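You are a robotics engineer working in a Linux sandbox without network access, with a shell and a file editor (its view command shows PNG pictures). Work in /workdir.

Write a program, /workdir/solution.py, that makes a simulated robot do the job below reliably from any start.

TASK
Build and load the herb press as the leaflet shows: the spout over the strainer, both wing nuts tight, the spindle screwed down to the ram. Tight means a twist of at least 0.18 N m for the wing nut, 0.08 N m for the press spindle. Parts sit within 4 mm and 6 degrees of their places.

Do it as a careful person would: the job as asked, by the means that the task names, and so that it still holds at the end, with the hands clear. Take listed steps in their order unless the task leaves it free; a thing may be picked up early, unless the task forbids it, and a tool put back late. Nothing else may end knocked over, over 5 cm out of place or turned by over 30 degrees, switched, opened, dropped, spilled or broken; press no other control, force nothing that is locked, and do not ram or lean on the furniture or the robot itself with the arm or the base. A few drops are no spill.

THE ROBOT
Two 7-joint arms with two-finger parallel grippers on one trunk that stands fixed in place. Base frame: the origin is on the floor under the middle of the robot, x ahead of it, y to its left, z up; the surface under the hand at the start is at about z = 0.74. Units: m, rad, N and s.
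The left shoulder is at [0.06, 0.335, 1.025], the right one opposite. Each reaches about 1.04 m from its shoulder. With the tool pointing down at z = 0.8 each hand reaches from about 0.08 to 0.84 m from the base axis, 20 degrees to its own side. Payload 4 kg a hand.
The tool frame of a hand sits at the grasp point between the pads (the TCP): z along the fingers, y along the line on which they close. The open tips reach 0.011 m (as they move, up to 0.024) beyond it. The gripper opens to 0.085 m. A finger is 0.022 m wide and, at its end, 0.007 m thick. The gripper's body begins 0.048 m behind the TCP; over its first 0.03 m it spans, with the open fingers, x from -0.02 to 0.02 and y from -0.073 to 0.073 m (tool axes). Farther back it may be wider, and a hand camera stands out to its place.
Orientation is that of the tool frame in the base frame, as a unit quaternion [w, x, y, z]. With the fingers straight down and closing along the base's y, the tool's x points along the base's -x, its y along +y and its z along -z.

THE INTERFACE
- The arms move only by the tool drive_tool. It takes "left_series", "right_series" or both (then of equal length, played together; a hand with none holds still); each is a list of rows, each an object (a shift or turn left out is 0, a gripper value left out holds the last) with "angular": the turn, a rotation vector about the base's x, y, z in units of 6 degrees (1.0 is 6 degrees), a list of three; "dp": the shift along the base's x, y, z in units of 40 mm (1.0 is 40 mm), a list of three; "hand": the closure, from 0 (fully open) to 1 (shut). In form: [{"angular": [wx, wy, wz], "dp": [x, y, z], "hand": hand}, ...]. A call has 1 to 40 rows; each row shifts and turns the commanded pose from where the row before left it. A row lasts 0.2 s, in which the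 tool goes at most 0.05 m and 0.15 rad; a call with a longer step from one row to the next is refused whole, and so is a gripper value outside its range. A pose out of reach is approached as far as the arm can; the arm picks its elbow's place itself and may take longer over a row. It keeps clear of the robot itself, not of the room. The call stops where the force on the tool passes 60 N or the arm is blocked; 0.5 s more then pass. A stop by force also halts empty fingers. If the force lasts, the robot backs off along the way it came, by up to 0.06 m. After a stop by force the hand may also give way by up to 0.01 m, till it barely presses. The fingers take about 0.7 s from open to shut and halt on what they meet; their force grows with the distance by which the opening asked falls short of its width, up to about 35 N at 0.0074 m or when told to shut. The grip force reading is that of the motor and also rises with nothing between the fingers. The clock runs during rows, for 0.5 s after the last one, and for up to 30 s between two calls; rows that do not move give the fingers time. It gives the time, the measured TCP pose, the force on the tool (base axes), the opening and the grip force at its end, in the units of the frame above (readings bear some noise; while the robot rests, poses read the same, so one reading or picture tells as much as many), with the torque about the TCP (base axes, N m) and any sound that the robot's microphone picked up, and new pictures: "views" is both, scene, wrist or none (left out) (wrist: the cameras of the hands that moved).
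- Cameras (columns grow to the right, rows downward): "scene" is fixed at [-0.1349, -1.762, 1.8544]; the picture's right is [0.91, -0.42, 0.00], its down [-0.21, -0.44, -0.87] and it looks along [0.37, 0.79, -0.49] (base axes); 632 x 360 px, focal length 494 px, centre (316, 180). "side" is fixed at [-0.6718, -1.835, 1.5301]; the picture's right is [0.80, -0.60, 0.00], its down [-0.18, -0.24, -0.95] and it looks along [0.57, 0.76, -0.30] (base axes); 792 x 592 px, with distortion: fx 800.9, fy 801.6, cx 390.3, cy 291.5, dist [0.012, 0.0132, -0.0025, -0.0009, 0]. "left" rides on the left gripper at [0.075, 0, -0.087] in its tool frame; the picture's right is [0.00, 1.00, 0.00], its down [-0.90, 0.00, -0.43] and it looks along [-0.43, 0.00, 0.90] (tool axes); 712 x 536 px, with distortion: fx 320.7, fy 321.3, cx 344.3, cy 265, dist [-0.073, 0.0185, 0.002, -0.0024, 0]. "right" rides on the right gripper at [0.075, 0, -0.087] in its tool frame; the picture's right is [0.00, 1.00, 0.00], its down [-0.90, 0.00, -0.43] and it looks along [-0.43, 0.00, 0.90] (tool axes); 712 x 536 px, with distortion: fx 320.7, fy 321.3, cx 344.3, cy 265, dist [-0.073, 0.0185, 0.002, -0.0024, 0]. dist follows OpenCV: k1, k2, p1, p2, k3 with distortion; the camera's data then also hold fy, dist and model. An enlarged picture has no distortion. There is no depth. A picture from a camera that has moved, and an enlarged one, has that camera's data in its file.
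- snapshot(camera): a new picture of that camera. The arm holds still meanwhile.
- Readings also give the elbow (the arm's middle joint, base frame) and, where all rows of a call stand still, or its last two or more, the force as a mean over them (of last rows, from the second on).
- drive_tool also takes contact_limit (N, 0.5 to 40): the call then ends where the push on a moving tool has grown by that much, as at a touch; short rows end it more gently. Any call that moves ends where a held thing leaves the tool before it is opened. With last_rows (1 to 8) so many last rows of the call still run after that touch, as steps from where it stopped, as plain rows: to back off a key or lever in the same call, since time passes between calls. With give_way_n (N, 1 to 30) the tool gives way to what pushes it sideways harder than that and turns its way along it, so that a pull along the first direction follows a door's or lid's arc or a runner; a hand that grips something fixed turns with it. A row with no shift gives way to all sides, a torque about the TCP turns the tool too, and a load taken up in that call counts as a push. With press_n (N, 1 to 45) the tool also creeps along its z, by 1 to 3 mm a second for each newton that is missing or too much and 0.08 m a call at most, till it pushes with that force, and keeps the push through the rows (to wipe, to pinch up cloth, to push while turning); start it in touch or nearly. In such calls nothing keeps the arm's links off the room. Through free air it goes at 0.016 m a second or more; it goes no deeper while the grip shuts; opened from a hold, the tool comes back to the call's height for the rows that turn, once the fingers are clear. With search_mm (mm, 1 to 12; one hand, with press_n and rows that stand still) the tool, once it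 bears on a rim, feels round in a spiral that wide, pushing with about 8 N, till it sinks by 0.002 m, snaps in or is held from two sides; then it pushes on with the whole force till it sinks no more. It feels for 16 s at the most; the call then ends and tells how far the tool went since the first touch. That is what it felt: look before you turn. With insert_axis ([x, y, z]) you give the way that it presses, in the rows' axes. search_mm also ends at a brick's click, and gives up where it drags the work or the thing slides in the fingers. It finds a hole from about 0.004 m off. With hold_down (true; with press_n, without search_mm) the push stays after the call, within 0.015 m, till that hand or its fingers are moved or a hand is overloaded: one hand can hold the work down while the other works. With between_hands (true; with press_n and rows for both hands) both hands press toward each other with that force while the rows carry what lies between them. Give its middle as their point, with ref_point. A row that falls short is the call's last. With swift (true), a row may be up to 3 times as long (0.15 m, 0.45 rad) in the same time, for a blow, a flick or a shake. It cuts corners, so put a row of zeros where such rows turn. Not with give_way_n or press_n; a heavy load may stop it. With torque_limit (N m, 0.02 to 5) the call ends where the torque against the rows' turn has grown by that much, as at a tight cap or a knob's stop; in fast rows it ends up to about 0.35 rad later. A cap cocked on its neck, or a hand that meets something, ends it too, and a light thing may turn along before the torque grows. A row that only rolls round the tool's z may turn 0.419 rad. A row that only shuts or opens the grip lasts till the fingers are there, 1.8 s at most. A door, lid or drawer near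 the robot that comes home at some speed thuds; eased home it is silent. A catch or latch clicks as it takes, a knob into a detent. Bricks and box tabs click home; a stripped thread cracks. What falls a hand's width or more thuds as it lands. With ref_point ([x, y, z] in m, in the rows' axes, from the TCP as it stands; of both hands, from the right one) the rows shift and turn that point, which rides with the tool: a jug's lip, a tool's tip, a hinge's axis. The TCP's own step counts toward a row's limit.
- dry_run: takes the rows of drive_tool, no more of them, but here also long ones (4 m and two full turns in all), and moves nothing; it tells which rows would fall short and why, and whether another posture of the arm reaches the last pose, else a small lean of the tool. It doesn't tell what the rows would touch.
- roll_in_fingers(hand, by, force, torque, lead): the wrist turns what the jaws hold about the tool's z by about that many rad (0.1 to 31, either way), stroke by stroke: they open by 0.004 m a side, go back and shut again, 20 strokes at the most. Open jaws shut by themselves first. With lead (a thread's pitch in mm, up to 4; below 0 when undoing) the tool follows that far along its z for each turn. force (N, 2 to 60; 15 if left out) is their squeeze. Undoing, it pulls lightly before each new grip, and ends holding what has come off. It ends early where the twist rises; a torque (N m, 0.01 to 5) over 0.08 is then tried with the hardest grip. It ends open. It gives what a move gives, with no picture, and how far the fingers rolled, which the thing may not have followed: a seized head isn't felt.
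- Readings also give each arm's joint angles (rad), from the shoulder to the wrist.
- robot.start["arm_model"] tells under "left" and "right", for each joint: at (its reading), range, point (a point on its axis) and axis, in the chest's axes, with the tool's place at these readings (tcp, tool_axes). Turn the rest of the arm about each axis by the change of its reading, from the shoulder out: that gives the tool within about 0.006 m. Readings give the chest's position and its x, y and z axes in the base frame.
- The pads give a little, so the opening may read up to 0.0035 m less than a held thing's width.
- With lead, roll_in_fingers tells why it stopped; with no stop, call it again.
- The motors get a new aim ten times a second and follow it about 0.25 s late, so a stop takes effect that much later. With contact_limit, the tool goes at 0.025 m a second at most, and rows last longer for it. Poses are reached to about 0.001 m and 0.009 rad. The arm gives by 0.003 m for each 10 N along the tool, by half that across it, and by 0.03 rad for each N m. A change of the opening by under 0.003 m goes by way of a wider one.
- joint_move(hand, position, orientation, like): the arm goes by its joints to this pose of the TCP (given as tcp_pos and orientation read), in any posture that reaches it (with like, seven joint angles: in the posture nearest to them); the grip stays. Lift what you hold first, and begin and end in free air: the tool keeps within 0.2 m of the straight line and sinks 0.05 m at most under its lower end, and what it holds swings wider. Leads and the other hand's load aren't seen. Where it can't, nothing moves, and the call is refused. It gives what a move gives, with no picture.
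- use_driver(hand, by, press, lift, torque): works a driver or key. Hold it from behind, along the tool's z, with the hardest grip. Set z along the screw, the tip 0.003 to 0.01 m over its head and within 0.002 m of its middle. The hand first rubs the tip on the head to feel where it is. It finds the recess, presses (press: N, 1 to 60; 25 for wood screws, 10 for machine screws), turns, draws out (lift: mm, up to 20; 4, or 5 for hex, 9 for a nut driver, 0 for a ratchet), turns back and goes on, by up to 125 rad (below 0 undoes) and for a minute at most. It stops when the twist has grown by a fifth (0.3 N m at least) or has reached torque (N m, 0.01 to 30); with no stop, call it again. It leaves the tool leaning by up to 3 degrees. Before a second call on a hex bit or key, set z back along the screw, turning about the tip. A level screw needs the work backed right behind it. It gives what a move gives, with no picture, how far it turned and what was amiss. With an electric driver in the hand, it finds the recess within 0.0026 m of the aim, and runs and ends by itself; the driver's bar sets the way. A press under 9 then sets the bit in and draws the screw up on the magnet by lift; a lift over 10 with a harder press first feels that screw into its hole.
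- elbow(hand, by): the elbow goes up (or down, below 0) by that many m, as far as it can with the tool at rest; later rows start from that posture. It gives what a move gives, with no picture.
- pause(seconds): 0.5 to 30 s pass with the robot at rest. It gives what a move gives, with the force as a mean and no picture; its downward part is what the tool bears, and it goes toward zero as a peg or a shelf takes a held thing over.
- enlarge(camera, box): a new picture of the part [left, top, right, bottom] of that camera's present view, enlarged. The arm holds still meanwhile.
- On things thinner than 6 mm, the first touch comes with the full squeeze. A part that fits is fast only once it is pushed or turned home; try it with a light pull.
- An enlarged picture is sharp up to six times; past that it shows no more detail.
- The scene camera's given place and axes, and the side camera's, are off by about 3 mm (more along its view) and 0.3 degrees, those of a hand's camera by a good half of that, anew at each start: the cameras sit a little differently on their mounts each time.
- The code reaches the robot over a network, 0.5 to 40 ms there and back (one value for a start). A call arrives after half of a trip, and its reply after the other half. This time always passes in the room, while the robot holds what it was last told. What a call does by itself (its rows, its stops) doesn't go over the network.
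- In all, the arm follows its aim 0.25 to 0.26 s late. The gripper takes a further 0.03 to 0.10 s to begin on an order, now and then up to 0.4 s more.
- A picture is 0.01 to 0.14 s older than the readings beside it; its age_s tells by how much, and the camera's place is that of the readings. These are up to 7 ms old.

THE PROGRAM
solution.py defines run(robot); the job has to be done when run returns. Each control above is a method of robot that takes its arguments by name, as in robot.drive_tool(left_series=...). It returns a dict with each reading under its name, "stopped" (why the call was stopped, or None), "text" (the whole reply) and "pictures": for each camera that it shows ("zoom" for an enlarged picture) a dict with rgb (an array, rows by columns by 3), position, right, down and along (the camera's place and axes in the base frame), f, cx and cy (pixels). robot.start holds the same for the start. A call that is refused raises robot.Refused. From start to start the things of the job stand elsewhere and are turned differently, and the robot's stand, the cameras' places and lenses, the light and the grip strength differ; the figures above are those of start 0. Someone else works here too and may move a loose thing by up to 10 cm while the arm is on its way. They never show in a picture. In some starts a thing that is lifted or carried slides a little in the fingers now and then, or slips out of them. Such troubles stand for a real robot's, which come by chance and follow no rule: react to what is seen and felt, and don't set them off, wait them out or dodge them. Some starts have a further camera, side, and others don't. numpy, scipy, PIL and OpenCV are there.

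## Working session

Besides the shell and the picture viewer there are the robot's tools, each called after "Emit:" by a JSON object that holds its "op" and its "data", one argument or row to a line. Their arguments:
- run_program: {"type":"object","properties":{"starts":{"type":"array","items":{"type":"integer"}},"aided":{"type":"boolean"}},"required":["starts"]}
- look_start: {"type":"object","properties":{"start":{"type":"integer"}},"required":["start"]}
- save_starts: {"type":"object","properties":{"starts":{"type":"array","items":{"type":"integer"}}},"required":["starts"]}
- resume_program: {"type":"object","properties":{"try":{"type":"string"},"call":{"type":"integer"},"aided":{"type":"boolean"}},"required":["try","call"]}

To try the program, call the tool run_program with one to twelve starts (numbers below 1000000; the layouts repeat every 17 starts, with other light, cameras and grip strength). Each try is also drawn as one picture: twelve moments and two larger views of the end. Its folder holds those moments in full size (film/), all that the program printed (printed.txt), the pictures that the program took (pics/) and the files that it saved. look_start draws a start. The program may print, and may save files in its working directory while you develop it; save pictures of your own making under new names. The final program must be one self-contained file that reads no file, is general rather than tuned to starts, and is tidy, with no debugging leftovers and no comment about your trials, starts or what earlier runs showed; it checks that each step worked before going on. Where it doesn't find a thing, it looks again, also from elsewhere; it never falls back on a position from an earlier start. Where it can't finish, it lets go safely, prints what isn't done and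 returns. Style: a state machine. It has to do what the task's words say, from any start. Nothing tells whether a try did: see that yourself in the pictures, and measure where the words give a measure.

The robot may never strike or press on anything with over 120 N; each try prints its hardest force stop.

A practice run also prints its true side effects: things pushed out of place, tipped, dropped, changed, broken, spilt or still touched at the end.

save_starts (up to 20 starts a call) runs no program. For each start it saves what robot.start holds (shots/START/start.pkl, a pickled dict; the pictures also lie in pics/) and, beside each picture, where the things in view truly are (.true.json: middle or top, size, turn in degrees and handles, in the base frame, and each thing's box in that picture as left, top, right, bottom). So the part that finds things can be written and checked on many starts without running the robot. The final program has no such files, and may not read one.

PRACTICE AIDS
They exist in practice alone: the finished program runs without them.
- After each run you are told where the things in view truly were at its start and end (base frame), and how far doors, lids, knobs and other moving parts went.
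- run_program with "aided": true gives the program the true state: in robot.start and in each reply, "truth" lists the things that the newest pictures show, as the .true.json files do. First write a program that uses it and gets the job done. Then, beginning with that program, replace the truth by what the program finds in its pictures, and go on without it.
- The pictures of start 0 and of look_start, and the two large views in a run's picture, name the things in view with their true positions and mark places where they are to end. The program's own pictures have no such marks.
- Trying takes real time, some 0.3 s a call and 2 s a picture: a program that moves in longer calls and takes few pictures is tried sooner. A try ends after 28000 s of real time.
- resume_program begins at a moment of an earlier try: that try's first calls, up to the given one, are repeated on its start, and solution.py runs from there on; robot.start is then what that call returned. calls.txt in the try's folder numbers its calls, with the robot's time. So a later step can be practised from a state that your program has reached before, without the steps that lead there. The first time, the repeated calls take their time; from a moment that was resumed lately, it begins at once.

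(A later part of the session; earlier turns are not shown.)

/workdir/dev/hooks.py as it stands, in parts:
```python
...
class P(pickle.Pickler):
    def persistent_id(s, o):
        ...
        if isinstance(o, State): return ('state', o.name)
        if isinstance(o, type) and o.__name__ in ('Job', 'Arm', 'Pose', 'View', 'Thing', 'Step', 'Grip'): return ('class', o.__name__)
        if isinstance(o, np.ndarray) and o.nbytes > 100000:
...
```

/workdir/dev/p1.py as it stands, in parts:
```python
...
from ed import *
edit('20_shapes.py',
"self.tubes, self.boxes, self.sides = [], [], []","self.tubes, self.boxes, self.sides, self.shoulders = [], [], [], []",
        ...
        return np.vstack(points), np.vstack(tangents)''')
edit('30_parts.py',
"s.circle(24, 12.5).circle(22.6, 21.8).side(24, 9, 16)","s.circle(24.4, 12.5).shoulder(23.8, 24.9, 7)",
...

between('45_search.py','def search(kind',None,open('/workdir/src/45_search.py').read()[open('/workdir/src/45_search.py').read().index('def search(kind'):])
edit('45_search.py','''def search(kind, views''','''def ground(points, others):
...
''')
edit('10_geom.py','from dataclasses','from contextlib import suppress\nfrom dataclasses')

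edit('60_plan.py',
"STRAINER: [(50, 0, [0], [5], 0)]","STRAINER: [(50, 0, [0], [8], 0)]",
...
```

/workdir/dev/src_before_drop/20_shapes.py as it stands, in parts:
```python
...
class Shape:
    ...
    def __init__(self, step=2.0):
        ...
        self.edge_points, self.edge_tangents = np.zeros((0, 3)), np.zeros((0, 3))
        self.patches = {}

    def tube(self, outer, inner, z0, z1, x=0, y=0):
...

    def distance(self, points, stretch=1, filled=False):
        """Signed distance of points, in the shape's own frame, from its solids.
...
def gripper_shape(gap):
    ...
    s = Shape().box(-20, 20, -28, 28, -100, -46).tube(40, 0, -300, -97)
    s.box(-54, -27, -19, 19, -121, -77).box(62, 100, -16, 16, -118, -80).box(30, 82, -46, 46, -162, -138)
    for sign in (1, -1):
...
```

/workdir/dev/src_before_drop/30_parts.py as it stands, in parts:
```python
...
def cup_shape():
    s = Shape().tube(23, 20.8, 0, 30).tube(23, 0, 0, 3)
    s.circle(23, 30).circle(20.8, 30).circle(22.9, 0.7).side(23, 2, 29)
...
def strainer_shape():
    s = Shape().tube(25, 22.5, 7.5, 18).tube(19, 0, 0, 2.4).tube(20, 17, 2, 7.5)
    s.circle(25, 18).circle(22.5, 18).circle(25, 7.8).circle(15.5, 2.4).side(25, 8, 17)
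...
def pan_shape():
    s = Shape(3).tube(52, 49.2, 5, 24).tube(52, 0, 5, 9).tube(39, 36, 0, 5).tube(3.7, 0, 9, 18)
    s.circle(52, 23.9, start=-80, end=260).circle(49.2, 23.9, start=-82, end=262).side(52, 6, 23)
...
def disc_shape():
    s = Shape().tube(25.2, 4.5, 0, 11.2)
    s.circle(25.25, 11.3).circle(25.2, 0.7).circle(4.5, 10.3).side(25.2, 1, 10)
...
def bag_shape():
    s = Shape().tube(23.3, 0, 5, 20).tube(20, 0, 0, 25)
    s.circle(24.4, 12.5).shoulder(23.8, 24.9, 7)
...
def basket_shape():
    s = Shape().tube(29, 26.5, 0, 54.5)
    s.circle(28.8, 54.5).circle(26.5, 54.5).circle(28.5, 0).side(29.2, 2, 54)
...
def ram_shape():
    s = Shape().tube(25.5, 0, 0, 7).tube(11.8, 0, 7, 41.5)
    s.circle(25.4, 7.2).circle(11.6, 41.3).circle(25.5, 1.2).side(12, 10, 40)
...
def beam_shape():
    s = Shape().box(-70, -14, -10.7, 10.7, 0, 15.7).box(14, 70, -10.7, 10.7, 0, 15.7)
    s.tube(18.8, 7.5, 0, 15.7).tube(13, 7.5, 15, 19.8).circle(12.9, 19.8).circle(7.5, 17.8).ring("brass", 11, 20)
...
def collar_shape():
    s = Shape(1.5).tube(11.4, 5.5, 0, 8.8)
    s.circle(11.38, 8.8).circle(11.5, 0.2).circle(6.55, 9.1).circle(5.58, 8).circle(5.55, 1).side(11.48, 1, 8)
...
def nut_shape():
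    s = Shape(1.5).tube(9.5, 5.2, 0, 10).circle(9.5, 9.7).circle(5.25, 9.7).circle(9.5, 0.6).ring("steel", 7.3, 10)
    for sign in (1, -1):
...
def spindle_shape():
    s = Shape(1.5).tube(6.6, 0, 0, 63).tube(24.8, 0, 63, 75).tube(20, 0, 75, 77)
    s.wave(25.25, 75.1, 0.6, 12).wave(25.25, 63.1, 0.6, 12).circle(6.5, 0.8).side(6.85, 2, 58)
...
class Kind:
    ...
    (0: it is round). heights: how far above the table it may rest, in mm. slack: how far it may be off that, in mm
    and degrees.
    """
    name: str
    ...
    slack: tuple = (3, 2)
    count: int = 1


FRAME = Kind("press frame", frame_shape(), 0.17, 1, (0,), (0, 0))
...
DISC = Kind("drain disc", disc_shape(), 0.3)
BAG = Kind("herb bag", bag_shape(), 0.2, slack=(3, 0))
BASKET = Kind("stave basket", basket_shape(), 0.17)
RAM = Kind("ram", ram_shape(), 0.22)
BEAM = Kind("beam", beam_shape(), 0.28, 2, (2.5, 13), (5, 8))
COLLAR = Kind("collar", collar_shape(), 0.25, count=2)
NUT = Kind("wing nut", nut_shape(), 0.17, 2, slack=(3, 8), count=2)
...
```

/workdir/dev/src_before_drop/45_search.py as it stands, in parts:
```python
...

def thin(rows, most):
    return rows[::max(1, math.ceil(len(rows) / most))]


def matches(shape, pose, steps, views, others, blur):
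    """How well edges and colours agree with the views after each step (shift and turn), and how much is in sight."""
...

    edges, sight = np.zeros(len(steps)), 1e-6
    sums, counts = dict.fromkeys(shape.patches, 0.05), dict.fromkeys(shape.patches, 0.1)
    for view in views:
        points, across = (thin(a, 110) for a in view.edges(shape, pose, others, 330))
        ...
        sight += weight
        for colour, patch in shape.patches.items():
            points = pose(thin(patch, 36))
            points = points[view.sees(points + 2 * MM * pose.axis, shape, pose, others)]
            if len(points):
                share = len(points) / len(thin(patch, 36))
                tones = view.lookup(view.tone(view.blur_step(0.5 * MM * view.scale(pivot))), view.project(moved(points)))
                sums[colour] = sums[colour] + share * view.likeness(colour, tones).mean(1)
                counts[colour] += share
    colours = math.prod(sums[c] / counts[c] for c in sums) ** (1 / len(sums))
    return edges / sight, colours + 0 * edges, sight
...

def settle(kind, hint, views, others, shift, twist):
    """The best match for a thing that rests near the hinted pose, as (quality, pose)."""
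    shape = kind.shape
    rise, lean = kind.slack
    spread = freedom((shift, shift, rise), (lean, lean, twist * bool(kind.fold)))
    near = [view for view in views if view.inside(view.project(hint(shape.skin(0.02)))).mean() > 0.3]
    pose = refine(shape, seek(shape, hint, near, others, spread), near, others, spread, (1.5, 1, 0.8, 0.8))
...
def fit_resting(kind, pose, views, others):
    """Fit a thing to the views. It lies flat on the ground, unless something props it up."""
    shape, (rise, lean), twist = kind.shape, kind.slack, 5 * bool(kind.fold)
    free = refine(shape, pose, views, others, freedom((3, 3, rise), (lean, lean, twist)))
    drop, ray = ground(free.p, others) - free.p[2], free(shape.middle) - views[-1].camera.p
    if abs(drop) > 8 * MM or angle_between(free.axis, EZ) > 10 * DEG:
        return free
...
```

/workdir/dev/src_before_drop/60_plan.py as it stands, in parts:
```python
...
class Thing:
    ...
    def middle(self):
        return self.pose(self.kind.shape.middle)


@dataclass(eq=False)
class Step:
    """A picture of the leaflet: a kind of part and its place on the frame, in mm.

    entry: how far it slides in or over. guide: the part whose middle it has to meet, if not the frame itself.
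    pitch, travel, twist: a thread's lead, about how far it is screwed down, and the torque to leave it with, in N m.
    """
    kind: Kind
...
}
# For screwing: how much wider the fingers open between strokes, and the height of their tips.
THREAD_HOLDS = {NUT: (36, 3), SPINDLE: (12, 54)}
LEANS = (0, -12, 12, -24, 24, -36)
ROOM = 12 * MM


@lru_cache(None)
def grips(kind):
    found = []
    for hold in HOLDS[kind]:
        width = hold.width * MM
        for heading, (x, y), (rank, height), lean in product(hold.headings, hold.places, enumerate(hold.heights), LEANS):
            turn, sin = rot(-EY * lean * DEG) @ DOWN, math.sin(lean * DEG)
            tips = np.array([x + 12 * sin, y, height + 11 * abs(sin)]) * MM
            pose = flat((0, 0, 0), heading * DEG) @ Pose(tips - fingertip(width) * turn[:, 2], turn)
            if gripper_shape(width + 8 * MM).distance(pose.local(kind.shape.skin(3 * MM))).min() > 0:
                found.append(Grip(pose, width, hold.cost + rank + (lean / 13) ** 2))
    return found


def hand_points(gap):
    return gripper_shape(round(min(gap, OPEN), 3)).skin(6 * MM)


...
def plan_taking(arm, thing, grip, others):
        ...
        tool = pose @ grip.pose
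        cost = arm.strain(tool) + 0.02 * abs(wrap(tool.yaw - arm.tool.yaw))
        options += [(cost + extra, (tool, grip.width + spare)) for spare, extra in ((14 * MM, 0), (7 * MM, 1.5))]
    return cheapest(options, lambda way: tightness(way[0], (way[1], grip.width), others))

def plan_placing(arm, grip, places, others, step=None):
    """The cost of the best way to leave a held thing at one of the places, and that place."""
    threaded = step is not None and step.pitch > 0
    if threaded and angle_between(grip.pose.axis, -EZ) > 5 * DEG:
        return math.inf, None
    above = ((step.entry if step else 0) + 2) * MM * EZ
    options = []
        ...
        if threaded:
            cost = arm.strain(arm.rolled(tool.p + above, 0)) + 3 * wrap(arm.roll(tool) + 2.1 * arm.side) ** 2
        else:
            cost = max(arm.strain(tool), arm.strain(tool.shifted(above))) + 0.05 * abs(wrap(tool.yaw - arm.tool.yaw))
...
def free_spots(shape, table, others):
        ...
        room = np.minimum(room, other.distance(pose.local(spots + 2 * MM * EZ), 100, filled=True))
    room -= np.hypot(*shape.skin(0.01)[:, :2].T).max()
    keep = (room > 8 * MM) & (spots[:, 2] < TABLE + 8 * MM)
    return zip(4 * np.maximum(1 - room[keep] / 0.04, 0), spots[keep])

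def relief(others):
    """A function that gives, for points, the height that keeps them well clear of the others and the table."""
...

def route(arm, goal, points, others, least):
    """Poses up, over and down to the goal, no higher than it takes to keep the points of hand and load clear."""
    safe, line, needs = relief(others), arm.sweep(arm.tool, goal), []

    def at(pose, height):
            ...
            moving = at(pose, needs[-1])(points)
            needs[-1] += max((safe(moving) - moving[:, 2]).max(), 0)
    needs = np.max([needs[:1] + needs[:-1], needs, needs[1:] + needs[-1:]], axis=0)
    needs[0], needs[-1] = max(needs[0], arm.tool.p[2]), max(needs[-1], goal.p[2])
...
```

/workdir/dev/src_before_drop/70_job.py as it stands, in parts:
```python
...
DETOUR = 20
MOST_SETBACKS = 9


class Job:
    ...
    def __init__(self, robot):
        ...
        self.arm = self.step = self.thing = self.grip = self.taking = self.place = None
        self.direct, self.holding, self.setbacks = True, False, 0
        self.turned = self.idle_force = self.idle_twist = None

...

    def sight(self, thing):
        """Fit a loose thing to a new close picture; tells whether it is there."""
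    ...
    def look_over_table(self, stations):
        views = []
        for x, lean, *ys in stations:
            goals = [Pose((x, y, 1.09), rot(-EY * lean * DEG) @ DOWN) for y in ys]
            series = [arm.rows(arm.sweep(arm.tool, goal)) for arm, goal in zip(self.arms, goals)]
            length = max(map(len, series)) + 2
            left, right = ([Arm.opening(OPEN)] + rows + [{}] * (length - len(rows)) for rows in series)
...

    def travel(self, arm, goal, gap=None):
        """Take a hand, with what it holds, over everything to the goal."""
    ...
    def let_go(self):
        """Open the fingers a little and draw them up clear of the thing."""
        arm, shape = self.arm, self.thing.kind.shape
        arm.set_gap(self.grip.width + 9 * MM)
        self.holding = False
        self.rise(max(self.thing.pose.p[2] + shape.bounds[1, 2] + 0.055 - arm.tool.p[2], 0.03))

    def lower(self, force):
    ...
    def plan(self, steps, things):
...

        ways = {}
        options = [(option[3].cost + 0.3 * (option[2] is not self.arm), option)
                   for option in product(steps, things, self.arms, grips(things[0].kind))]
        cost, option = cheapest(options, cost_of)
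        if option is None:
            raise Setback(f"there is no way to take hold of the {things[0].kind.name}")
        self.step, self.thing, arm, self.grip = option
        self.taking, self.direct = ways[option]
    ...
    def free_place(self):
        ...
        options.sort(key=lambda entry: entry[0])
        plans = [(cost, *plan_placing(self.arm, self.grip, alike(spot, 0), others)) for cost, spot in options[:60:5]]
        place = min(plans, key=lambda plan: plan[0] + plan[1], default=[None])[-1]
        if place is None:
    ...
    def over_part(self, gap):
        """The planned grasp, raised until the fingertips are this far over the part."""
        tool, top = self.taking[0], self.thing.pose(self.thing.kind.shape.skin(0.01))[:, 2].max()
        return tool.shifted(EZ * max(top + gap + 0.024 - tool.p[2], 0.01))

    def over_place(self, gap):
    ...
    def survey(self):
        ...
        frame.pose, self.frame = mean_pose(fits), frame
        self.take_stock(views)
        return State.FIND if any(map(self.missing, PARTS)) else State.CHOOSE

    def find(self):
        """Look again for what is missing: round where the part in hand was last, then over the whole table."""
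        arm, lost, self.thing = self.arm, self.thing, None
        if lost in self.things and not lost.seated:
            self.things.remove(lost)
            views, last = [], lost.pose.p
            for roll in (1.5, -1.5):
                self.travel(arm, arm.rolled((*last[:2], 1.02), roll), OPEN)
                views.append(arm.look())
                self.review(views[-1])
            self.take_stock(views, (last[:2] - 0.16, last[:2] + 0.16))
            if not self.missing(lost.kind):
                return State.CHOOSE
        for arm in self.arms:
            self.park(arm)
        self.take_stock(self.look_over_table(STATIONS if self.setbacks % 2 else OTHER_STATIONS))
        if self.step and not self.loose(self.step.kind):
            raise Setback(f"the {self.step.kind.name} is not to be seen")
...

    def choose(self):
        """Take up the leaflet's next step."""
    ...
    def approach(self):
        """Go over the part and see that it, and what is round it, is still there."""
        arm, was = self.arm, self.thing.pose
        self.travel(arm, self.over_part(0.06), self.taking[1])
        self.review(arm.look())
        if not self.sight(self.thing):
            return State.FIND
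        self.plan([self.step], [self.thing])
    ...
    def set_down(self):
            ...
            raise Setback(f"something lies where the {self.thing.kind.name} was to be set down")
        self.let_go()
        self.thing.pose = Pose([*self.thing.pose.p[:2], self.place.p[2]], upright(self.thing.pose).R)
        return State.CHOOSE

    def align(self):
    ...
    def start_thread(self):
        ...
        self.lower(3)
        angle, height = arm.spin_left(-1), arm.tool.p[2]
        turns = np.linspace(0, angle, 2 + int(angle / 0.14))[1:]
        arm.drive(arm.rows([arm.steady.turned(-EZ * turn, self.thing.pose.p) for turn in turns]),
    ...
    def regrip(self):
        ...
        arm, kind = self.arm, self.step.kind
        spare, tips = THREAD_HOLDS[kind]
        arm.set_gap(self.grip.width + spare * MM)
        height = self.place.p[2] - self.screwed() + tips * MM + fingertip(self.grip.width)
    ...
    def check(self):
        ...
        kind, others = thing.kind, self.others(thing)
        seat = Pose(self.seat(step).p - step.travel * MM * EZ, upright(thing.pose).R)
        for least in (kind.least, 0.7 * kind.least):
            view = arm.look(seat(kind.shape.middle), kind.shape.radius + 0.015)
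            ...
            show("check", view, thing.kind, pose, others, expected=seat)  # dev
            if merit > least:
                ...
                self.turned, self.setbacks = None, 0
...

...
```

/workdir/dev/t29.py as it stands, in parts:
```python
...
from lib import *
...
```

```bash
cd /workdir && cat > /tmp/e2.py <<'EOF'
import sys; sys.path.insert(0,'/workdir/tools')
from ed import *
edit('20_shapes.py',
'''        self.patches = {}
''','''        self.patches, self.colour, self.coloured_from = {}, None, 0
''',
'''    def distance(self, points''','''    def coated(self, colour, z=0):
        """The colour of the solids from this height up."""
        self.colour, self.coloured_from = colour, z * MM
        return self

    @cached_property
    def coat(self):
        points = self.skin(self.radius / 8)
        return points[points[:, 2] >= self.coloured_from]

    def patches_at(self, pose):
        """The coloured patches of the shape at this pose. Where it has fallen over, its coat stands in for them."""
        if tilt_of(pose) < 25 * DEG:
            return {colour: pose(thin(points, 36)) for colour, points in self.patches.items()}
        points, outward = pose(self.skin(self.radius / 8)), self.around(1)
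        return {self.colour: pose(thin(self.coat, 120)),
                "not " + self.colour: points[(points @ outward.T).argmax(0)] + 8 * MM * outward}

    def resting(self, turn):
        """The pose in which the shape, turned like this, lies on the origin."""
        return Pose(-turn @ self.middle * [1, 1, 0] - EZ * (self.skin(3 * MM) @ turn[2]).min(), turn)

    def distance(self, points''',
'''    s.box(-54, -27, -19, 19, -121, -77).box(62, 100, -16, 16, -118, -80).box(30, 82, -46, 46, -162, -138)''',
'''    s.box(-57, -27, -19, 19, -121, -75).box(62, 103, -16, 16, -118, -80).box(30, 82, -46, 46, -162, -138)''')
edit('10_geom.py','''def rot(vector):''','''def thin(rows, most):
    return rows[::max(1, math.ceil(len(rows) / most))]


def rot(vector):''')
edit('30_parts.py',
's = Shape().tube(23, 20.8','s = Shape().coated("white").tube(23, 20.8',
's = Shape().tube(25, 22.5','s = Shape().coated("brass").tube(25, 22.5',
's = Shape(3).tube(52, 49.2','s = Shape(3).coated("steel").tube(52, 49.2',
's = Shape().tube(25.2, 4.5','s = Shape().coated("black").tube(25.2, 4.5',
's = Shape().tube(23.3','s = Shape().coated("yellow").tube(23.3',
's = Shape().tube(29,','s = Shape().coated("brown").tube(29,',
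's = Shape().tube(25.5','s = Shape().coated("steel").tube(25.5',
's = Shape().box(-70','s = Shape().coated("green").box(-70',
's = Shape(1.5).tube(11.4','s = Shape(1.5).coated("brass").tube(11.4',
's = Shape(1.5).tube(9.5, 5.2, 0, 10).circle','s = Shape(1.5).coated("steel").tube(9.5, 5.2, 0, 10)\n    s.circle',
's = Shape(1.5).tube(6.6','s = Shape(1.5).coated("black", 63).tube(6.6',
'''    and degrees.
''','''    and degrees. reversible: whether it is the same upside down.
''',
'''    count: int = 1
''','''    count: int = 1
    reversible: bool = False
''',
'0.2, slack=(3, 0))','0.2, slack=(3, 0), reversible=True)',
'basket_shape(), 0.17)','basket_shape(), 0.17, reversible=True)',
'0.25, count=2)','0.25, count=2, reversible=True)')
edit('45_search.py','''def thin(rows, most):
    return rows[::max(1, math.ceil(len(rows) / most))]


''','',
'''    edges, sight = np.zeros(len(steps)), 1e-6
    sums, counts = dict.fromkeys(shape.patches, 0.05), dict.fromkeys(shape.patches, 0.1)
''','''    edges, sight, patches = np.zeros(len(steps)), 1e-6, shape.patches_at(pose)
    sums, counts = dict.fromkeys(patches, 0.05), dict.fromkeys(patches, 0.1)
''',
'''        for colour, patch in shape.patches.items():
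            points = pose(thin(patch, 36))
            points = points[view.sees(points + 2 * MM * pose.axis, shape, pose, others)]
            if len(points):
                share = len(points) / len(thin(patch, 36))
                tones = view.lookup(view.tone(view.blur_step(0.5 * MM * view.scale(pivot))), view.project(moved(points)))
                sums[colour] = sums[colour] + share * view.likeness(colour, tones).mean(1)
                counts[colour] += share
''','''        image = view.tone(view.blur_step(0.5 * MM * view.scale(pivot)))
        for colour, patch in patches.items():
            shown = view.sees(patch + 2 * MM * EZ, shape, pose, others)
            if shown.any():
                tones = view.lookup(image, view.project(moved(thin(patch[shown], 36))))
                sums[colour] = sums[colour] + shown.mean() * view.likeness(colour, tones).mean(1)
                counts[colour] += shown.mean()
''',
'''    shape = kind.shape
    rise, lean = kind.slack
    spread = freedom((shift, shift, rise), (lean, lean, twist * bool(kind.fold)))
''','''    shape, spread = kind.shape, play(kind, hint, shift, twist)
''',
'''def settle(kind,''','''def play(kind, pose, shift, twist):
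    """The freedom of a thing that rests at about this pose."""
    rise, lean = kind.slack
    if tilt_of(pose) > 12 * DEG:
        rise, lean = 3, 6
    return freedom((shift, shift, rise), (0, 0, 0)) + freedom((0, 0, 0), (lean, lean, twist * bool(kind.fold)), pose.R)


def settle(kind,''',
'''    shape, (rise, lean), twist = kind.shape, kind.slack, 5 * bool(kind.fold)
    free = refine(shape, pose, views, others, freedom((3, 3, rise), (lean, lean, twist)))
''','''    shape, twist = kind.shape, 5 * bool(kind.fold)
    free = refine(shape, pose, views, others, play(kind, pose, 3, twist))
''',
'angle_between(free.axis, EZ) > 10 * DEG','tilt_of(free) > 10 * DEG')
open('/workdir/src/45_search.py','a').write('''

def relief(others, spread):
    """A function that gives, for points, the height of the highest thing within the spread of them."""
    cell, size = 5 * MM, 400

    def cells(points):
        return tuple(np.clip(np.rint(points[:, :2] / cell + [100, 200]).astype(int), 0, size - 1).T)

    heights = np.full((size, size), TABLE, np.float32)
    for shape, pose in others:
        points = pose(shape.skin(max(cell, shape.radius / 20)))
        np.maximum.at(heights, cells(points), points[:, 2])
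    heights = cv2.dilate(heights, cv2.getStructuringElement(cv2.MORPH_ELLIPSE, (2 * round(spread / cell) + 1,) * 2))
    return lambda points: heights[cells(points)]


def colour_spots(kind, views, others, table):
    """Points on the ground or on top of things over which the views show a blob of this kind's colour, best first."""
    shape, cell, (low, high) = kind.shape, 4 * MM, WHOLE_TABLE
    grid = np.stack(np.meshgrid(*map(np.arange, low, high, (cell, cell)), [0], indexing="ij"), -1)[:, :, 0]
    size = np.linalg.norm(shape.coat.std(0))
    floors = ground(grid, others)
    tops = relief([(s, pose) for s, pose in others if s is not LEAFLET.shape], 10 * MM)(grid.reshape(-1, 3))
    tops, found = tops.reshape(floors.shape), []
    for level in np.arange(TABLE, tops.max() + cell, 2 * cell):
        corner = np.r_[low, level + min(0.6 * size, 0.02)]
        seen = np.array([view.onto_plane(view.unblocked, corner, cell, floors.shape) for view in views])
        like = np.array([view.onto_plane(view.colour_image(shape.colour), corner, cell, floors.shape) for view in views])
        like = np.exp((np.log(like + 0.05) * seen).sum(0) / (seen.sum(0) + 1e-3)) * np.minimum(seen.sum(0) / 2, 1)
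        blobs = cv2.GaussianBlur(like, (0, 0), 0.5 * size / cell) - cv2.GaussianBlur(like, (0, 0), 1.2 * size / cell)
        peaks = (blobs == cv2.dilate(blobs, np.ones((5, 5)))) & (blobs > 0.03)
        for base, handicap in ((floors, 1), (tops, 0.7)):
            for i, j in np.argwhere(peaks & (abs(base - level) <= cell)):
                found.append((handicap * blobs[i, j], np.r_[grid[i, j, :2], base[i, j]]))
    rivals = [(s, pose) for s, pose in others if s.colour == shape.colour or s is LEAFLET.shape]
    kept = []
    for merit, spot in sorted(found, key=lambda entry: -entry[0]):
        alone = all(s.distance(pose.local(spot), 0) > 0 or np.linalg.norm(spot - pose(s.middle)) > 0.3 for s, pose in rivals)
        if alone and within(table, spot) > 0 and all(np.linalg.norm(spot - other) > size + 0.01 for other in kept):
            note("   spot", merit, spot)  # dev
            kept.append(spot)
            yield spot


@lru_cache(None)
def stances(kind):
    """The poses in which a thing may lie on the origin, and the angle between their headings."""
    shape, poses = kind.shape, []
    headings = max(6, round(shape.radius / (5 * MM)))
    for tilt in np.arange(0, 91 if kind.reversible else 181, 18) * DEG:
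        sides = 2 * math.ceil(6 / kind.fold * math.sin(tilt) - 0.6) if kind.fold else 0
        for side, heading in product(range(sides or 1), range(headings if sides or kind.fold or tilt % math.pi else 1)):
            turn = Rotation.from_euler("zyz", [side and 2 * math.pi * side / sides / kind.fold, tilt, 2 * math.pi * heading / headings])
            poses.append(shape.resting(turn.as_matrix()))
    lowest = min(pose(shape.middle)[2] for pose in poses)
    return [pose for pose in poses if pose(shape.middle)[2] < lowest + 24 * MM], 360 / headings


def search_fallen(kind, spot, views, others):
    """The best match for a thing that lies any way up at this spot, as (quality, pose)."""
    shape, (poses, step) = kind.shape, stances(kind)
    shift, lean = 2 + 0.12 * shape.radius / MM, min(8, 5 * MM / shape.radius / DEG)
    spread, trials = freedom((shift, shift, 1.5), (lean, lean, 0.35 * step)), []
    for pose in poses:
        pose = seek(shape, pose.shifted(spot - pose(shape.coat.mean(0)) * [1, 1, 0]), views, others, spread, 2)
        edges, colours, _ = matches(shape, pose, np.zeros((1, 6)), views, others, 1.2 * MM)
        trials.append((edges[0] + 0.5 * colours[0], pose))
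    trials.sort(key=lambda entry: -entry[0])
    fits = [settle(kind, seek(shape, pose, views, others, spread / 2), views, others, 1.5, 3) for _, pose in trials[:10]]
    note("   fallen", *["%.2f/%.2f@%.0f" % (q, agreement(shape, p, views, others), tilt_of(p) / DEG) for q, p in fits])  # dev
    return max(fits, key=lambda fit: agreement(shape, fit[1], views, others))
''')
between('60_plan.py','def relief(others):','def route(','')
edit('60_plan.py',
'''    safe, line, needs = relief(others), arm.sweep(arm.tool, goal), []
''','''    tops, line, needs = relief(others, 20 * MM), arm.sweep(arm.tool, goal), []
''',
'''            needs[-1] += max((safe(moving) - moving[:, 2]).max(), 0)
''','''            needs[-1] += max((np.maximum(tops(moving) + 17 * MM, TABLE + 0.05) - moving[:, 2]).max(), 0)
''',
'''# For screwing: how much wider the fingers open between strokes, and the height of their tips.
THREAD_HOLDS = {NUT: (36, 3), SPINDLE: (12, 54)}
''','''# Where the jaws can close on a part that has fallen over: its width there, the middle, and the line of the jaws.
PINCHES = {
    CUP: [(46, (0, 0, 17), EY)],
    STRAINER: [(50, (0, 0, 13), EY)],
    PAN: [(16.6, (0, -66, 16), EX)],
    DISC: [(50.4, (0, 0, 5.6), EY)],
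    BAG: [(48, (0, 0, 12.5), EY)],
    BASKET: [(58.5, (0, 0, 34), EY)],
    RAM: [(23.7, (0, 0, 28), EY)],
    BEAM: [(37.6, (0, 0, 8), EY), (15.7, (35, 0, 8), EZ)],
    COLLAR: [(23, (0, 0, 4.4), EY)],
    NUT: [(47, (0, 0, 16), EX), (19, (0, 0, 5), EY)],
    SPINDLE: [(51.5, (0, 0, 69), EY), (51.5, (0, 0, 69), unit([0.26, 0.97, 0])), (13.2, (0, 0, 35), EY)],
}
# For screwing: how much wider the fingers open between strokes, the height of their tips, and the most that the hand
# may lean as it starts the thread.
THREAD_HOLDS = {NUT: (36, 3, 7), SPINDLE: (12, 54, 32)}
''',
'''ROOM = 12 * MM

''','''ROOM = 12 * MM
WRIST_POINTS = Shape().tube(70, 0, -370, -260).skin(0.02)


def hand_points(gap):
    return np.vstack([gripper_shape(round(min(gap, OPEN), 3)).skin(6 * MM), WRIST_POINTS])


def fits_round(kind, tool, width):
    return gripper_shape(width + 8 * MM).distance(tool.local(kind.shape.skin(3 * MM))).min() > 0

''',
'''            if gripper_shape(width + 8 * MM).distance(pose.local(kind.shape.skin(3 * MM))).min() > 0:
                found.append(Grip(pose, width, hold.cost + rank + (lean / 13) ** 2))
    return found


def hand_points(gap):
    return gripper_shape(round(min(gap, OPEN), 3)).skin(6 * MM)
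''','''            if fits_round(kind, pose, width):
                found.append(Grip(pose, width, hold.cost + 2.5 * rank + (lean / 17) ** 2))
    return found


def righting(kind, tool, width):
    """The most upright pose in which a thing that is held like this can be set on the origin."""
    hanging = swing(tool.axis, -EZ)
    turn = rotvec(swing(hanging[:, 2], EZ))
    for lean in np.r_[np.arange(min(np.linalg.norm(turn), MOST_LEAN), 0, -4 * DEG), 0]:
        pose = kind.shape.resting(rot(unit(turn) * lean) @ hanging)
        if (pose @ tool)(hand_points(width + 9 * MM))[:, 2].min() > -0.5 * MM:
            break
    return pose


@lru_cache(None)
def righting_grips(kind):
    """Grips from all sides; the nearer to upright they can set the part down, the cheaper."""
    found = []
    for (width, middle, line), sense, lean in product(PINCHES[kind], (1, -1), range(0, 360, 10)):
        turn = swing(EY, sense * line) @ rot(EY * lean * DEG)
        for aside, depth, cost in ((0, 12, 0), (0, 6, 1), (5, 5, 2), (-5, 5, 2), (7.5, 3, 4), (-7.5, 3, 4)):
            tool = Pose(np.multiply(middle, MM), turn) @ Pose([aside * MM, 0, depth * MM - fingertip(width * MM)])
            if fits_round(kind, tool, width * MM):
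                pose = righting(kind, tool, width * MM)
                cost += 1 + (tilt_of(pose) / DEG / 12) ** 2 + (lean_of(pose @ tool) / DEG / 20) ** 2
                found.append(Grip(tool, width * MM, cost))
    return found
''',
'''        cost = arm.strain(tool) + 0.02 * abs(wrap(tool.yaw - arm.tool.yaw))
        options +=''','''        if abs(tool.R[2, 1]) > 0.4:
            continue
        cost = arm.strain(tool) + 0.02 * abs(wrap(tool.yaw - arm.tool.yaw))
        cost += (lean_of(tool) / DEG / 20) ** 2 + (tool.R[2, 1] / 0.15) ** 2
        options +=''',
'''    threaded = step is not None and step.pitch > 0
    if threaded and angle_between(grip.pose.axis, -EZ) > 5 * DEG:
        return math.inf, None
''','''    threaded = step is not None and step.pitch > 0
    if threaded and (lean_of(grip.pose) > THREAD_HOLDS[step.kind][2] * DEG or grip.width != grips(step.kind)[0].width):
        return math.inf, None
''',
'''            cost = arm.strain(arm.rolled(tool.p + above, 0)) + 3 * wrap(arm.roll(tool) + 2.1 * arm.side) ** 2
''','''            stroke = first_stroke(tool)
            cost = max(arm.strain(tool.shifted(above).turned(-EZ * stroke * t, place.p)) for t in (0.1, 0.5, 0.9))
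            cost += 3 * max(stroke - LAST_ROLL + arm.side * arm.roll(tool), 0) ** 2
''',
'''def plan_placing(''','''def first_stroke(tool):
    """How far to turn a part to start its thread: a leaning hand has to swing round it, and gets less far."""
    return 4.5 if lean_of(tool) < 6 * DEG else 1.8


def plan_placing(''',
'''    room -= np.hypot(*shape.skin(0.01)[:, :2].T).max()
    keep = (room > 8 * MM) &''','''    room -= shape.radius
    keep = (room > 4 * MM) &''')
EOF
python /tmp/e2.py; sed -n '/^def plan_placing/,/^def free_spots/p' src/60_plan.py
```

```text
def plan_placing(arm, grip, places, others, step=None):
    """The cost of the best way to leave a held thing at one of the places, and that place."""
    threaded = step is not None and step.pitch > 0
    if threaded and (lean_of(grip.pose) > THREAD_HOLDS[step.kind][2] * DEG or grip.width != grips(step.kind)[0].width):
        return math.inf, None
    above = ((step.entry if step else 0) + 2) * MM * EZ
    options = []
    for place in places:
        tool = place @ grip.pose
        if threaded:
            stroke = first_stroke(tool)
            cost = max(arm.strain(tool.shifted(above).turned(-EZ * stroke * t, place.p)) for t in (0.1, 0.5, 0.9))
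            cost += 3 * max(stroke - LAST_ROLL + arm.side * arm.roll(tool), 0) ** 2
        else:
            cost = max(arm.strain(tool), arm.strain(tool.shifted(above))) + 0.05 * abs(wrap(tool.yaw - arm.tool.yaw))
        options.append((cost, place))
    gaps = (grip.width, grip.width + 9 * MM)
    return cheapest(options, lambda place: tightness((place @ grip.pose).shifted(1.5 * MM * EZ), gaps, others))


def free_spots(shape, table, others):
```

```bash
cd /workdir && grep -h "^check" runs/02[4]*/log.txt runs/018*/log.txt | awk '{gsub(/[\[\]]/,""); d=sqrt($3*$3+$4*$4+$5*$5); if(d>1.5||$6>2.5) print}' | head -20; cat > /tmp/e3.py <<'EOF'
import sys; sys.path.insert(0,'/workdir/tools')
from ed import *
edit('60_plan.py',
'''        return self.pose(self.kind.shape.middle)
''','''        return self.pose(self.kind.shape.middle)

    @property
    def top(self):
        return self.pose(self.kind.shape.skin(0.01))[:, 2].max()

    @property
    def fallen(self):
        return tilt_of(self.pose) > 15 * DEG
''',
'''    options = []
    for pose in alike(thing.pose, thing.kind.fold):
''','''    options, poses = [], alike(thing.pose, thing.kind.fold)
    if thing.fallen and thing.kind.reversible:
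        poses += [pose @ Pose(2 * thing.kind.shape.middle, DOWN) for pose in poses]
    for pose in poses:
''')
edit('70_job.py',
'''MOST_SETBACKS = 9
''','''MOST_SETBACKS, MOST_APPROACHES = 12, 20
''',
'''        self.direct, self.holding, self.setbacks = True, False, 0
''','''        self.direct, self.holding, self.setbacks, self.approaches = True, False, 0, 0
''',
'''    def sight(self, thing):''','''    def track(self, kind, views):
        """Look closely wherever the views may show a loose thing of this kind; tells whether there is one."""
        shape, others = kind.shape, self.others()
        standing = [np.r_[pose(shape.coat.mean(0))[:2], pose.p[2]] for _, pose in search(kind, views, others, self.table)]
        for spot in chain(standing, islice(colour_spots(kind, views, others, self.table), 6)):
            close = self.look_round(spot + 0.015 * EZ, shape.radius + 0.025)
            merit, pose = search_fallen(kind, spot, close, others)
            note("track", kind.name, spot, merit, pose(shape.middle), "tilt", tilt_of(pose) / DEG)  # dev
            show("track", close[-1], kind, pose, others, close=close, wide=views, spot=spot, table=self.table)  # dev
            if merit > kind.least:
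                self.things.append(Thing(kind, fit_resting(kind, pose, close, others), close))
                return True
        return False

    def sight(self, thing):''',
'''    def travel(self, arm, goal, gap=None):''','''    def look_round(self, spot, radius=None):
        """Two pictures of a spot from either side, wide ones or of what lies within the radius."""
        point, views = np.array([np.clip(spot[0], 0.35, 0.68), np.clip(spot[1], -0.5, 0.5), 1.04]), []
        self.use(min(self.arms, key=lambda arm: arm.strain(arm.rolled(point, 0)) + 2 * (arm is not self.arm)))
        arm = self.arm
        for roll in sorted((1.5, -1.5), key=lambda roll: abs(roll - arm.joints[6])):
            tool = arm.rolled(point, roll)
            self.travel(arm, tool.shifted(0.05 * tool.R[:, 0]), OPEN)
            views.append(arm.look(spot, radius) if radius else arm.look())
        return views

    def travel(self, arm, goal, gap=None):''',
'''        arm, shape = self.arm, self.thing.kind.shape
        arm.set_gap(self.grip.width + 9 * MM)
        self.holding = False
        self.rise(max(self.thing.pose.p[2] + shape.bounds[1, 2] + 0.055 - arm.tool.p[2], 0.03))
''','''        self.arm.set_gap(self.grip.width + 9 * MM)
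        self.holding = False
        self.rise(max(self.thing.top + 0.055 - self.arm.tool.p[2], 0.03))
''',
'''        ways = {}
        options = [(option[3].cost + 0.3 * (option[2] is not self.arm), option)
                   for option in product(steps, things, self.arms, grips(things[0].kind))]
        cost, option = cheapest(options, cost_of)
        if option is None:
            raise Setback(f"there is no way to take hold of the {things[0].kind.name}")
''','''        kind, ways = things[0].kind, {}
        options = [(grip.cost + 0.3 * (arm is not self.arm), (step, thing, arm, grip))
                   for step, thing, arm in product(steps, things, self.arms)
                   for grip in grips(kind) + (righting_grips(kind) if thing.fallen else [])]
        cost, option = cheapest(options, cost_of)
        if option is None:
            self.things = [thing for thing in self.things if thing not in things]
            self.thing = None
            raise Setback(f"there is no way to take hold of the {kind.name}")
''',
'''        plans = [(cost, *plan_placing(self.arm, self.grip, alike(spot, 0), others)) for cost, spot in options[:60:5]]
''','''        stance = righting(self.thing.kind, self.grip.pose, self.grip.width)
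        plans = [(cost, *plan_placing(self.arm, self.grip, [pose @ stance for pose in alike(spot, 0)], others))
                 for cost, spot in options[:60:5] + options[60::40]]
''',
'''        tool, top = self.taking[0], self.thing.pose(self.thing.kind.shape.skin(0.01))[:, 2].max()
        return tool.shifted(EZ * max(top + gap + 0.024 - tool.p[2], 0.01))
''','''        tool = self.taking[0]
        return tool.shifted(EZ * max(self.thing.top + gap + 0.024 - tool.p[2], 0.01))
''',
'''        self.take_stock(views)
        return State.FIND if any(map(self.missing, PARTS)) else State.CHOOSE
''','''        self.take_stock(views)
        if any(map(self.missing, PARTS)):
            self.take_stock(self.look_over_table(STATIONS if self.setbacks % 2 else OTHER_STATIONS))
        return State.CHOOSE
''',
'''        views = []
        for x, lean, *ys in stations:
''','''        views = []
        for arm in self.arms if self.arm else ():
            self.park(arm)
        for x, lean, *ys in stations:
''',
'''        arm, was = self.arm, self.thing.pose
        self.travel(arm, self.over_part(0.06)''','''        arm, was = self.arm, self.thing.pose
        self.approaches += 1
        if self.approaches > MOST_APPROACHES:
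            return State.FINISH
        self.travel(arm, self.over_part(0.06)''',
'''        self.let_go()
        self.thing.pose = Pose([*self.thing.pose.p[:2], self.place.p[2]], upright(self.thing.pose).R)
        return State.CHOOSE
''','''        self.let_go()
        self.thing.pose = Pose([*self.thing.pose.p[:2], self.place.p[2]], upright(self.thing.pose).R)
        return State.FIND if tilt_of(self.place) > 3 * DEG else State.CHOOSE
''',
'''        angle, height = arm.spin_left(-1), arm.tool.p[2]
''','''        angle = min(arm.spin_left(-1), first_stroke(arm.tool))
        height = arm.tool.p[2]  # dev
''',
'''        spare, tips = THREAD_HOLDS[kind]
''','''        spare, tips, _ = THREAD_HOLDS[kind]
''',
'''        seat = Pose(self.seat(step).p - step.travel * MM * EZ, upright(thing.pose).R)
''','''        seat = Pose(self.seat(step).p - step.travel * MM * EZ, upright(thing.pose).R if step.pitch else self.place.R)
''',
'''            if merit > least:
                thing.pose, thing.seated, step.thing = pose, True, thing
                self.turned, self.setbacks = None, 0
''','''            off = tilt_of(pose) if step.pitch or not kind.fold else np.linalg.norm(rotvec(pose.R @ seat.R.T))
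            if merit > least and np.linalg.norm(pose.p - seat.p) < 3.5 * MM and off < 5 * DEG:
                thing.pose, thing.seated, step.thing = pose, True, thing
                self.turned, self.setbacks, self.approaches = None, 0, 0
''',
'''                self.direct = self.direct and self.setbacks % 3 != 0
''','''                self.direct = self.direct and (self.setbacks % 3 != 0 or self.thing.kind is SPINDLE)
''',
'''        if not self.holding:
            self.arm.set_gap(self.taking[1])
        self.holding = False
        self.rise(0.06)
        return State.FIND
''','''        over_seat = self.holding and np.linalg.norm((self.arm.tool.p - self.seat(self.step).p)[:2]) < 0.06
        self.holding = False
        if self.arm.gap < self.taking[1]:
            self.arm.set_gap(self.taking[1])
        self.rise(0.06)
        return State.CHECK if over_seat and self.direct and not self.step.pitch else State.FIND
''',
'''            if self.holding:
                self.let_go()
''','''            if self.has_hold() and self.turned is None:
                self.arm.feel(-0.3 * EZ, 4, 4 * MM)
                self.check_hold()
            if self.holding:
                self.let_go()
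''')
between('70_job.py','    def find(self):','    def choose(self):','''    def find(self):
        """Look for the part that the step needs: round the way that it has gone, or else over the whole table."""
        kind, lost, self.thing = self.step.kind, self.thing, None
        if lost in self.loose(kind):
            self.things.remove(lost)
            views = self.look_round(lost.pose.p)
            if np.linalg.norm((self.taking[0].p - lost.pose.p)[:2]) > 0.1:
                views += self.look_round(self.taking[0].p)
        else:
            views = self.look_over_table(STATIONS if self.setbacks % 2 else OTHER_STATIONS)
        for view in views:
            self.review(view)
        if not self.track(kind, views):
            raise Setback(f"the {kind.name} is not to be seen")
        return State.CHOOSE

''')
edit('10_geom.py','import islice, product','import chain, islice, product')
EOF
python /tmp/e3.py; cat > dev/t30.py <<'EOF'
import sys; sys.path.insert(0,'/workdir/tools')
from lib import *
S=devmod(); MM=1e-3; from sol import *
import time
for k in PARTS:
    t=time.time(); g=righting_grips(k); print(k.name,len(grips(k)),len(g),len(stances(k)[0]),'%.1fs'%(time.time()-t))
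EOF
python dev/t30.py
```

```text
check 0.34 -1.28 2.06 0.38 0.412 -150
check 0.622 -0.83 -1.28 0.48 0 135
check 0.305 -0.89 -1.58 0.03 0.0656 150
check 0.56 1.87 -0.06 0.67 1.09 150
check 0.334 -0.89 -1.89 -0.04 0.0651 -29.6
check 0.607 1.04 -1.58 0.18 0 -60
check 0.786 0.567 1.01 1.33 -0.13 0.0783 -0.107
check 0.61 0.591 0.59 -1.69 0.10 0 30
check 0.686 0.618 1.35 -0.56 0.04 0.285 15.3
oil cup 6 432 65 1.8s
strainer 6 432 65 1.8s
drip pan 132 244 170 2.6s
drain disc 12 432 65 1.7s
herb bag 6 432 36 1.1s
stave basket 6 428 51 1.1s
ram 6 272 74 0.8s
beam 60 552 209 2.2s
collar 12 432 31 1.6s
wing nut 36 864 240 2.4s
spindle 24 1044 90 2.7s
```

```bash
cd /workdir && cat > dev/tumble.py <<'EOF'

class Tumbler(Job):
    """Drops parts on purpose. PLAN: kind -> list of (lean, height mm)."""
    def setup(s, plan, whole, seed):
        s.todo, s.whole, s.rng, s.dropped = {k: list(v) for k, v in plan.items()}, whole, np.random.default_rng(seed), set()
        if not whole: s.steps = [[st for st in s.steps if st.kind is k][0] for k in plan]
    def plan(s, steps, things):
        if not s.whole and things[0].kind in s.dropped: things = [s.loose(things[0].kind)[-1]]
        Job.plan(s, steps, things)
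        if not s.whole: s.direct = False
    def choose(s):
        if not s.whole:
            for st in s.steps:
                k = st.kind
                if not st.thing and k in s.dropped and not s.todo[k] and not s.missing(k) and (not s.loose(k)[-1].fallen or k is SPINDLE and tilt_of(s.loose(k)[-1].pose) < 2):
                    st.thing = s.loose(k)[-1]; s.setbacks = s.approaches = 0; print('righted', k.name, 'real %.0f' % (time.time() - T0))
                if not st.thing and k in s.dropped and (s.setbacks > 2 or s.approaches > 7):
                    st.thing = 1; s.setbacks = s.approaches = 0; print('GAVE UP', k.name)
        return Job.choose(s)
    def carry(s):
        k, arm = s.thing.kind, s.arm
        if not s.todo.get(k) or s.thing.fallen: return Job.carry(s)
        lean, height = s.todo[k].pop(0); s.dropped.add(k); others = s.others(s.thing); s.setbacks = s.approaches = 0
        pts = np.vstack([hand_points(OPEN), s.grip.pose.local(k.shape.skin(4 * MM))]); tops = relief(others, 0.015); best = []
        spots = list(free_spots(k.shape, s.table, others))
        for i in s.rng.permutation(len(spots))[:300]:
            c, spot = spots[i]
            tool = arm.rolled(spot, s.rng.uniform(-1.5, 1.5)); tool = tool.turned(tool.R[:, 1] * lean * DEG)
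            p = tool(pts); up = (tops(p) - p[:, 2]).max() + height * MM; tool = tool.shifted(up * EZ)
            d = np.linalg.norm(arm.stretch(tool)); bend, roll = arm.wrist(tool)
            if 0.34 < d < 0.7 and 0.5 < bend < 1.85 and abs(roll) < 2.3 and -arm.side * spot[1] < 0.15: best.append((c * 0.5 + 30 * up, tool))
        tool = min(best, key=lambda e: e[0])[1]
        s.travel(arm, tool); s.check_hold()
        note('DROP', k.name, lean, height, 'tilt', tilt_of(s.thing.pose) / DEG, s.thing.middle)
        arm.set_gap(min(s.grip.width + 0.03, OPEN)); s.holding = False; s.rise(0.08)
        return State.FIND
def run(raw):
    job = Tumbler(Counting(raw)); seed = int(abs(raw.start['left_tcp_pos'][0]) * 1e4)
    job.setup(PLAN, WHOLE, seed)
    try: job.run()
    except Exception: note(traceback.format_exc()); raise
EOF
cat > tools/tumble.sh <<'EOF'
#!/bin/bash
# tumble.sh WHOLE 'PLAN'
(cat /workdir/dev/tumble.py; echo "WHOLE=$1"; echo "PLAN=$2") > /tmp/x.py && python /workdir/tools/mk.py exp=/tmp/x.py
EOF
chmod +x tools/tumble.sh; python - <<'EOF'
import sys; sys.path.insert(0,'/workdir/tools')
from lib import *
S=devmod(); from sol import *
t=Pose((0,0,0),DOWN); t=t.turned(t.R[:,1]*1.0); print(t.R.round(2))
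EOF
tools/tumble.sh False '{CUP:[(85,15)],NUT:[(85,10)],RAM:[(90,15)],BASKET:[(85,15)],SPINDLE:[(30,20)]}'
```

```text
[[-0.54  0.   -0.84]
 [ 0.    1.    0.  ]
 [ 0.84  0.   -0.54]]
2196 lines
```

Emit:
{"op": "run_program", "data": {
  "starts": [3],
  "aided": true
}}

```text
start 3: the program crashed; ended at 0 s after 0 calls; force stops 0; side effects: none; picture: runs/025_start3/film.png
truly, at the start (base frame, m): press frame middle [0.638, -0.112, 0.833], turned 112.0 degrees; oil cup middle [0.441, 0.214, 0.76], turned 131.0 degrees; brass strainer middle [0.416, 0.036, 0.749], turned 149.0 degrees; drip pan middle [0.625, 0.273, 0.757], turned -118.0 degrees; drain disc middle [0.521, 0.145, 0.75], turned -81.0 degrees; herb bag middle [0.481, 0.303, 0.757], turned 35.0 degrees; stave basket middle [0.733, -0.383, 0.767], turned 6.0 degrees; press ram middle [0.635, -0.381, 0.766], turned -119.0 degrees; press beam middle [0.514, -0.603, 0.757], turned -42.0 degrees; brass collar middle [0.387, -0.149, 0.744], turned 75.0 degrees; brass collar middle [0.456, -0.073, 0.744], turned 9.0 degrees; wing nut middle [0.394, -0.46, 0.756], turned -3.0 degrees; wing nut middle [0.47, -0.352, 0.755], turned 92.0 degrees; press spindle middle [0.444, -0.248, 0.779], turned -133.0 degrees; teal parts tray middle [0.544, 0.224, 0.746], turned -90.0 degrees; cream parts tray middle [0.522, -0.433, 0.76], turned -88.0 degrees
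truly, at the end (base frame, m): press frame middle [0.638, -0.112, 0.833], turned 112.0 degrees; oil cup middle [0.441, 0.214, 0.76], turned 131.0 degrees; brass strainer middle [0.416, 0.036, 0.749], turned 149.0 degrees; drip pan middle [0.625, 0.273, 0.757], turned -118.0 degrees; drain disc middle [0.521, 0.145, 0.75], turned -81.0 degrees; herb bag middle [0.481, 0.303, 0.757], turned 35.0 degrees; stave basket middle [0.733, -0.383, 0.767], turned 6.0 degrees; press ram middle [0.635, -0.381, 0.766], turned -119.0 degrees; press beam middle [0.514, -0.603, 0.757], turned -42.0 degrees; brass collar middle [0.387, -0.149, 0.744], turned 75.0 degrees; brass collar middle [0.456, -0.073, 0.744], turned 9.0 degrees; wing nut middle [0.394, -0.46, 0.756], turned -3.0 degrees; wing nut middle [0.47, -0.352, 0.755], turned 92.0 degrees; press spindle middle [0.444, -0.248, 0.779], turned -133.0 degrees; teal parts tray middle [0.544, 0.224, 0.746], turned -90.0 degrees; cream parts tray middle [0.522, -0.433, 0.76], turned -88.0 degrees
Traceback (most recent call last):
  File "solution.py", line 2193, in run
    try: job.run()
         ~~~~~~~^^
  File "solution.py", line 1532, in run
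    checkpoint(self, state)  # dev
    ~~~~~~~~~~^^^^^^^^^^^^^
  File "solution.py", line 2136, in checkpoint
    if state.name not in ('REGRIP', 'SCREW') or job.turned < 5: P(open('c%03d_%s.pkl' % (CALLS[0], state.name), 'wb')).dump((job, state))
                                                                ~~~~~~~~~~~~~~~~~~~~~~~~~~~~~~~~~~~~~~~~~~~~~~~~~~~~~~~~~~~^^^^^^^^^^^^^^
_pickle.PicklingError: Can't pickle <class '<run_path>.Tumbler'>: import of module '<run_path>' failed
```

```bash
cd /workdir && python - <<'EOF'
import sys; sys.path.insert(0,'/workdir/tools')
from ed import *
edit('/workdir/dev/hooks.py',"        if isinstance(o, type) and o.__name__ in (","        if isinstance(o, type) and issubclass(o, Job): return ('class', 'Job')\n        if isinstance(o, type) and o.__name__ in (")
EOF
tools/tumble.sh False '{CUP:[(85,15)],NUT:[(85,10)],RAM:[(90,15)],BASKET:[(85,15)],SPINDLE:[(30,20)]}'
```

```text
2197 lines
```

Emit:
{"op": "run_program", "data": {
  "starts": [3],
  "aided": true
}}

```text
start 3: the program ran to its end; ended at 1295 s after 401 calls; force stops 0; side effects: none; picture: runs/026_start3/film.png
truly, at the start (base frame, m): press frame middle [0.638, -0.112, 0.833], turned 112.0 degrees; oil cup middle [0.441, 0.214, 0.76], turned 131.0 degrees; brass strainer middle [0.416, 0.036, 0.749], turned 149.0 degrees; drip pan middle [0.625, 0.273, 0.757], turned -118.0 degrees; drain disc middle [0.521, 0.145, 0.75], turned -81.0 degrees; herb bag middle [0.481, 0.303, 0.757], turned 35.0 degrees; stave basket middle [0.733, -0.383, 0.767], turned 6.0 degrees; press ram middle [0.635, -0.381, 0.766], turned -119.0 degrees; press beam middle [0.514, -0.603, 0.757], turned -42.0 degrees; brass collar middle [0.387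, -0.149, 0.744], turned 75.0 degrees; brass collar middle [0.456, -0.073, 0.744], turned 9.0 degrees; wing nut middle [0.394, -0.46, 0.756], turned -3.0 degrees; wing nut middle [0.47, -0.352, 0.755], turned 92.0 degrees; press spindle middle [0.444, -0.248, 0.779], turned -133.0 degrees; teal parts tray middle [0.544, 0.224, 0.746], turned -90.0 degrees; cream parts tray middle [0.522, -0.433, 0.76], turned -88.0 degrees
truly, at the end (base frame, m): press frame middle [0.638, -0.112, 0.833], turned 112.0 degrees; oil cup middle [0.475, -0.217, 0.755], turned 160.0 degrees; brass strainer middle [0.416, 0.036, 0.749], turned 149.0 degrees; drip pan middle [0.625, 0.273, 0.757], turned -118.0 degrees; drain disc middle [0.521, 0.145, 0.75], turned -81.0 degrees; herb bag middle [0.481, 0.303, 0.757], turned 35.0 degrees; stave basket middle [0.739, -0.315, 0.767], turned 5.0 degrees; press ram middle [0.804, 0.018, 0.761], turned -158.0 degrees; press beam middle [0.514, -0.603, 0.757], turned -42.0 degrees; brass collar middle [0.387, -0.149, 0.744], turned 75.0 degrees; brass collar middle [0.456, -0.073, 0.744], turned 9.0 degrees; wing nut middle [0.538, -0.388, 0.755], turned 0.0 degrees; wing nut middle [0.798, -0.318, 0.748], turned 38.0 degrees; press spindle middle [0.514, 0.031, 0.758], turned -73.0 degrees; cream parts tray middle [0.522, -0.433, 0.76], turned -88.0 degrees; green face cloth middle [0.73, -0.625, 0.771]
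righted oil cup real 248
choose: there is no way to take hold of the wing nut
choose: there is no way to take hold of the wing nut
GAVE UP wing nut
righted ram real 715
righted stave basket real 785
find: the spindle is not to be seen
find: the spindle is not to be seen
find: the spindle is not to be seen
GAVE UP spindle
The press is built and loaded.
```

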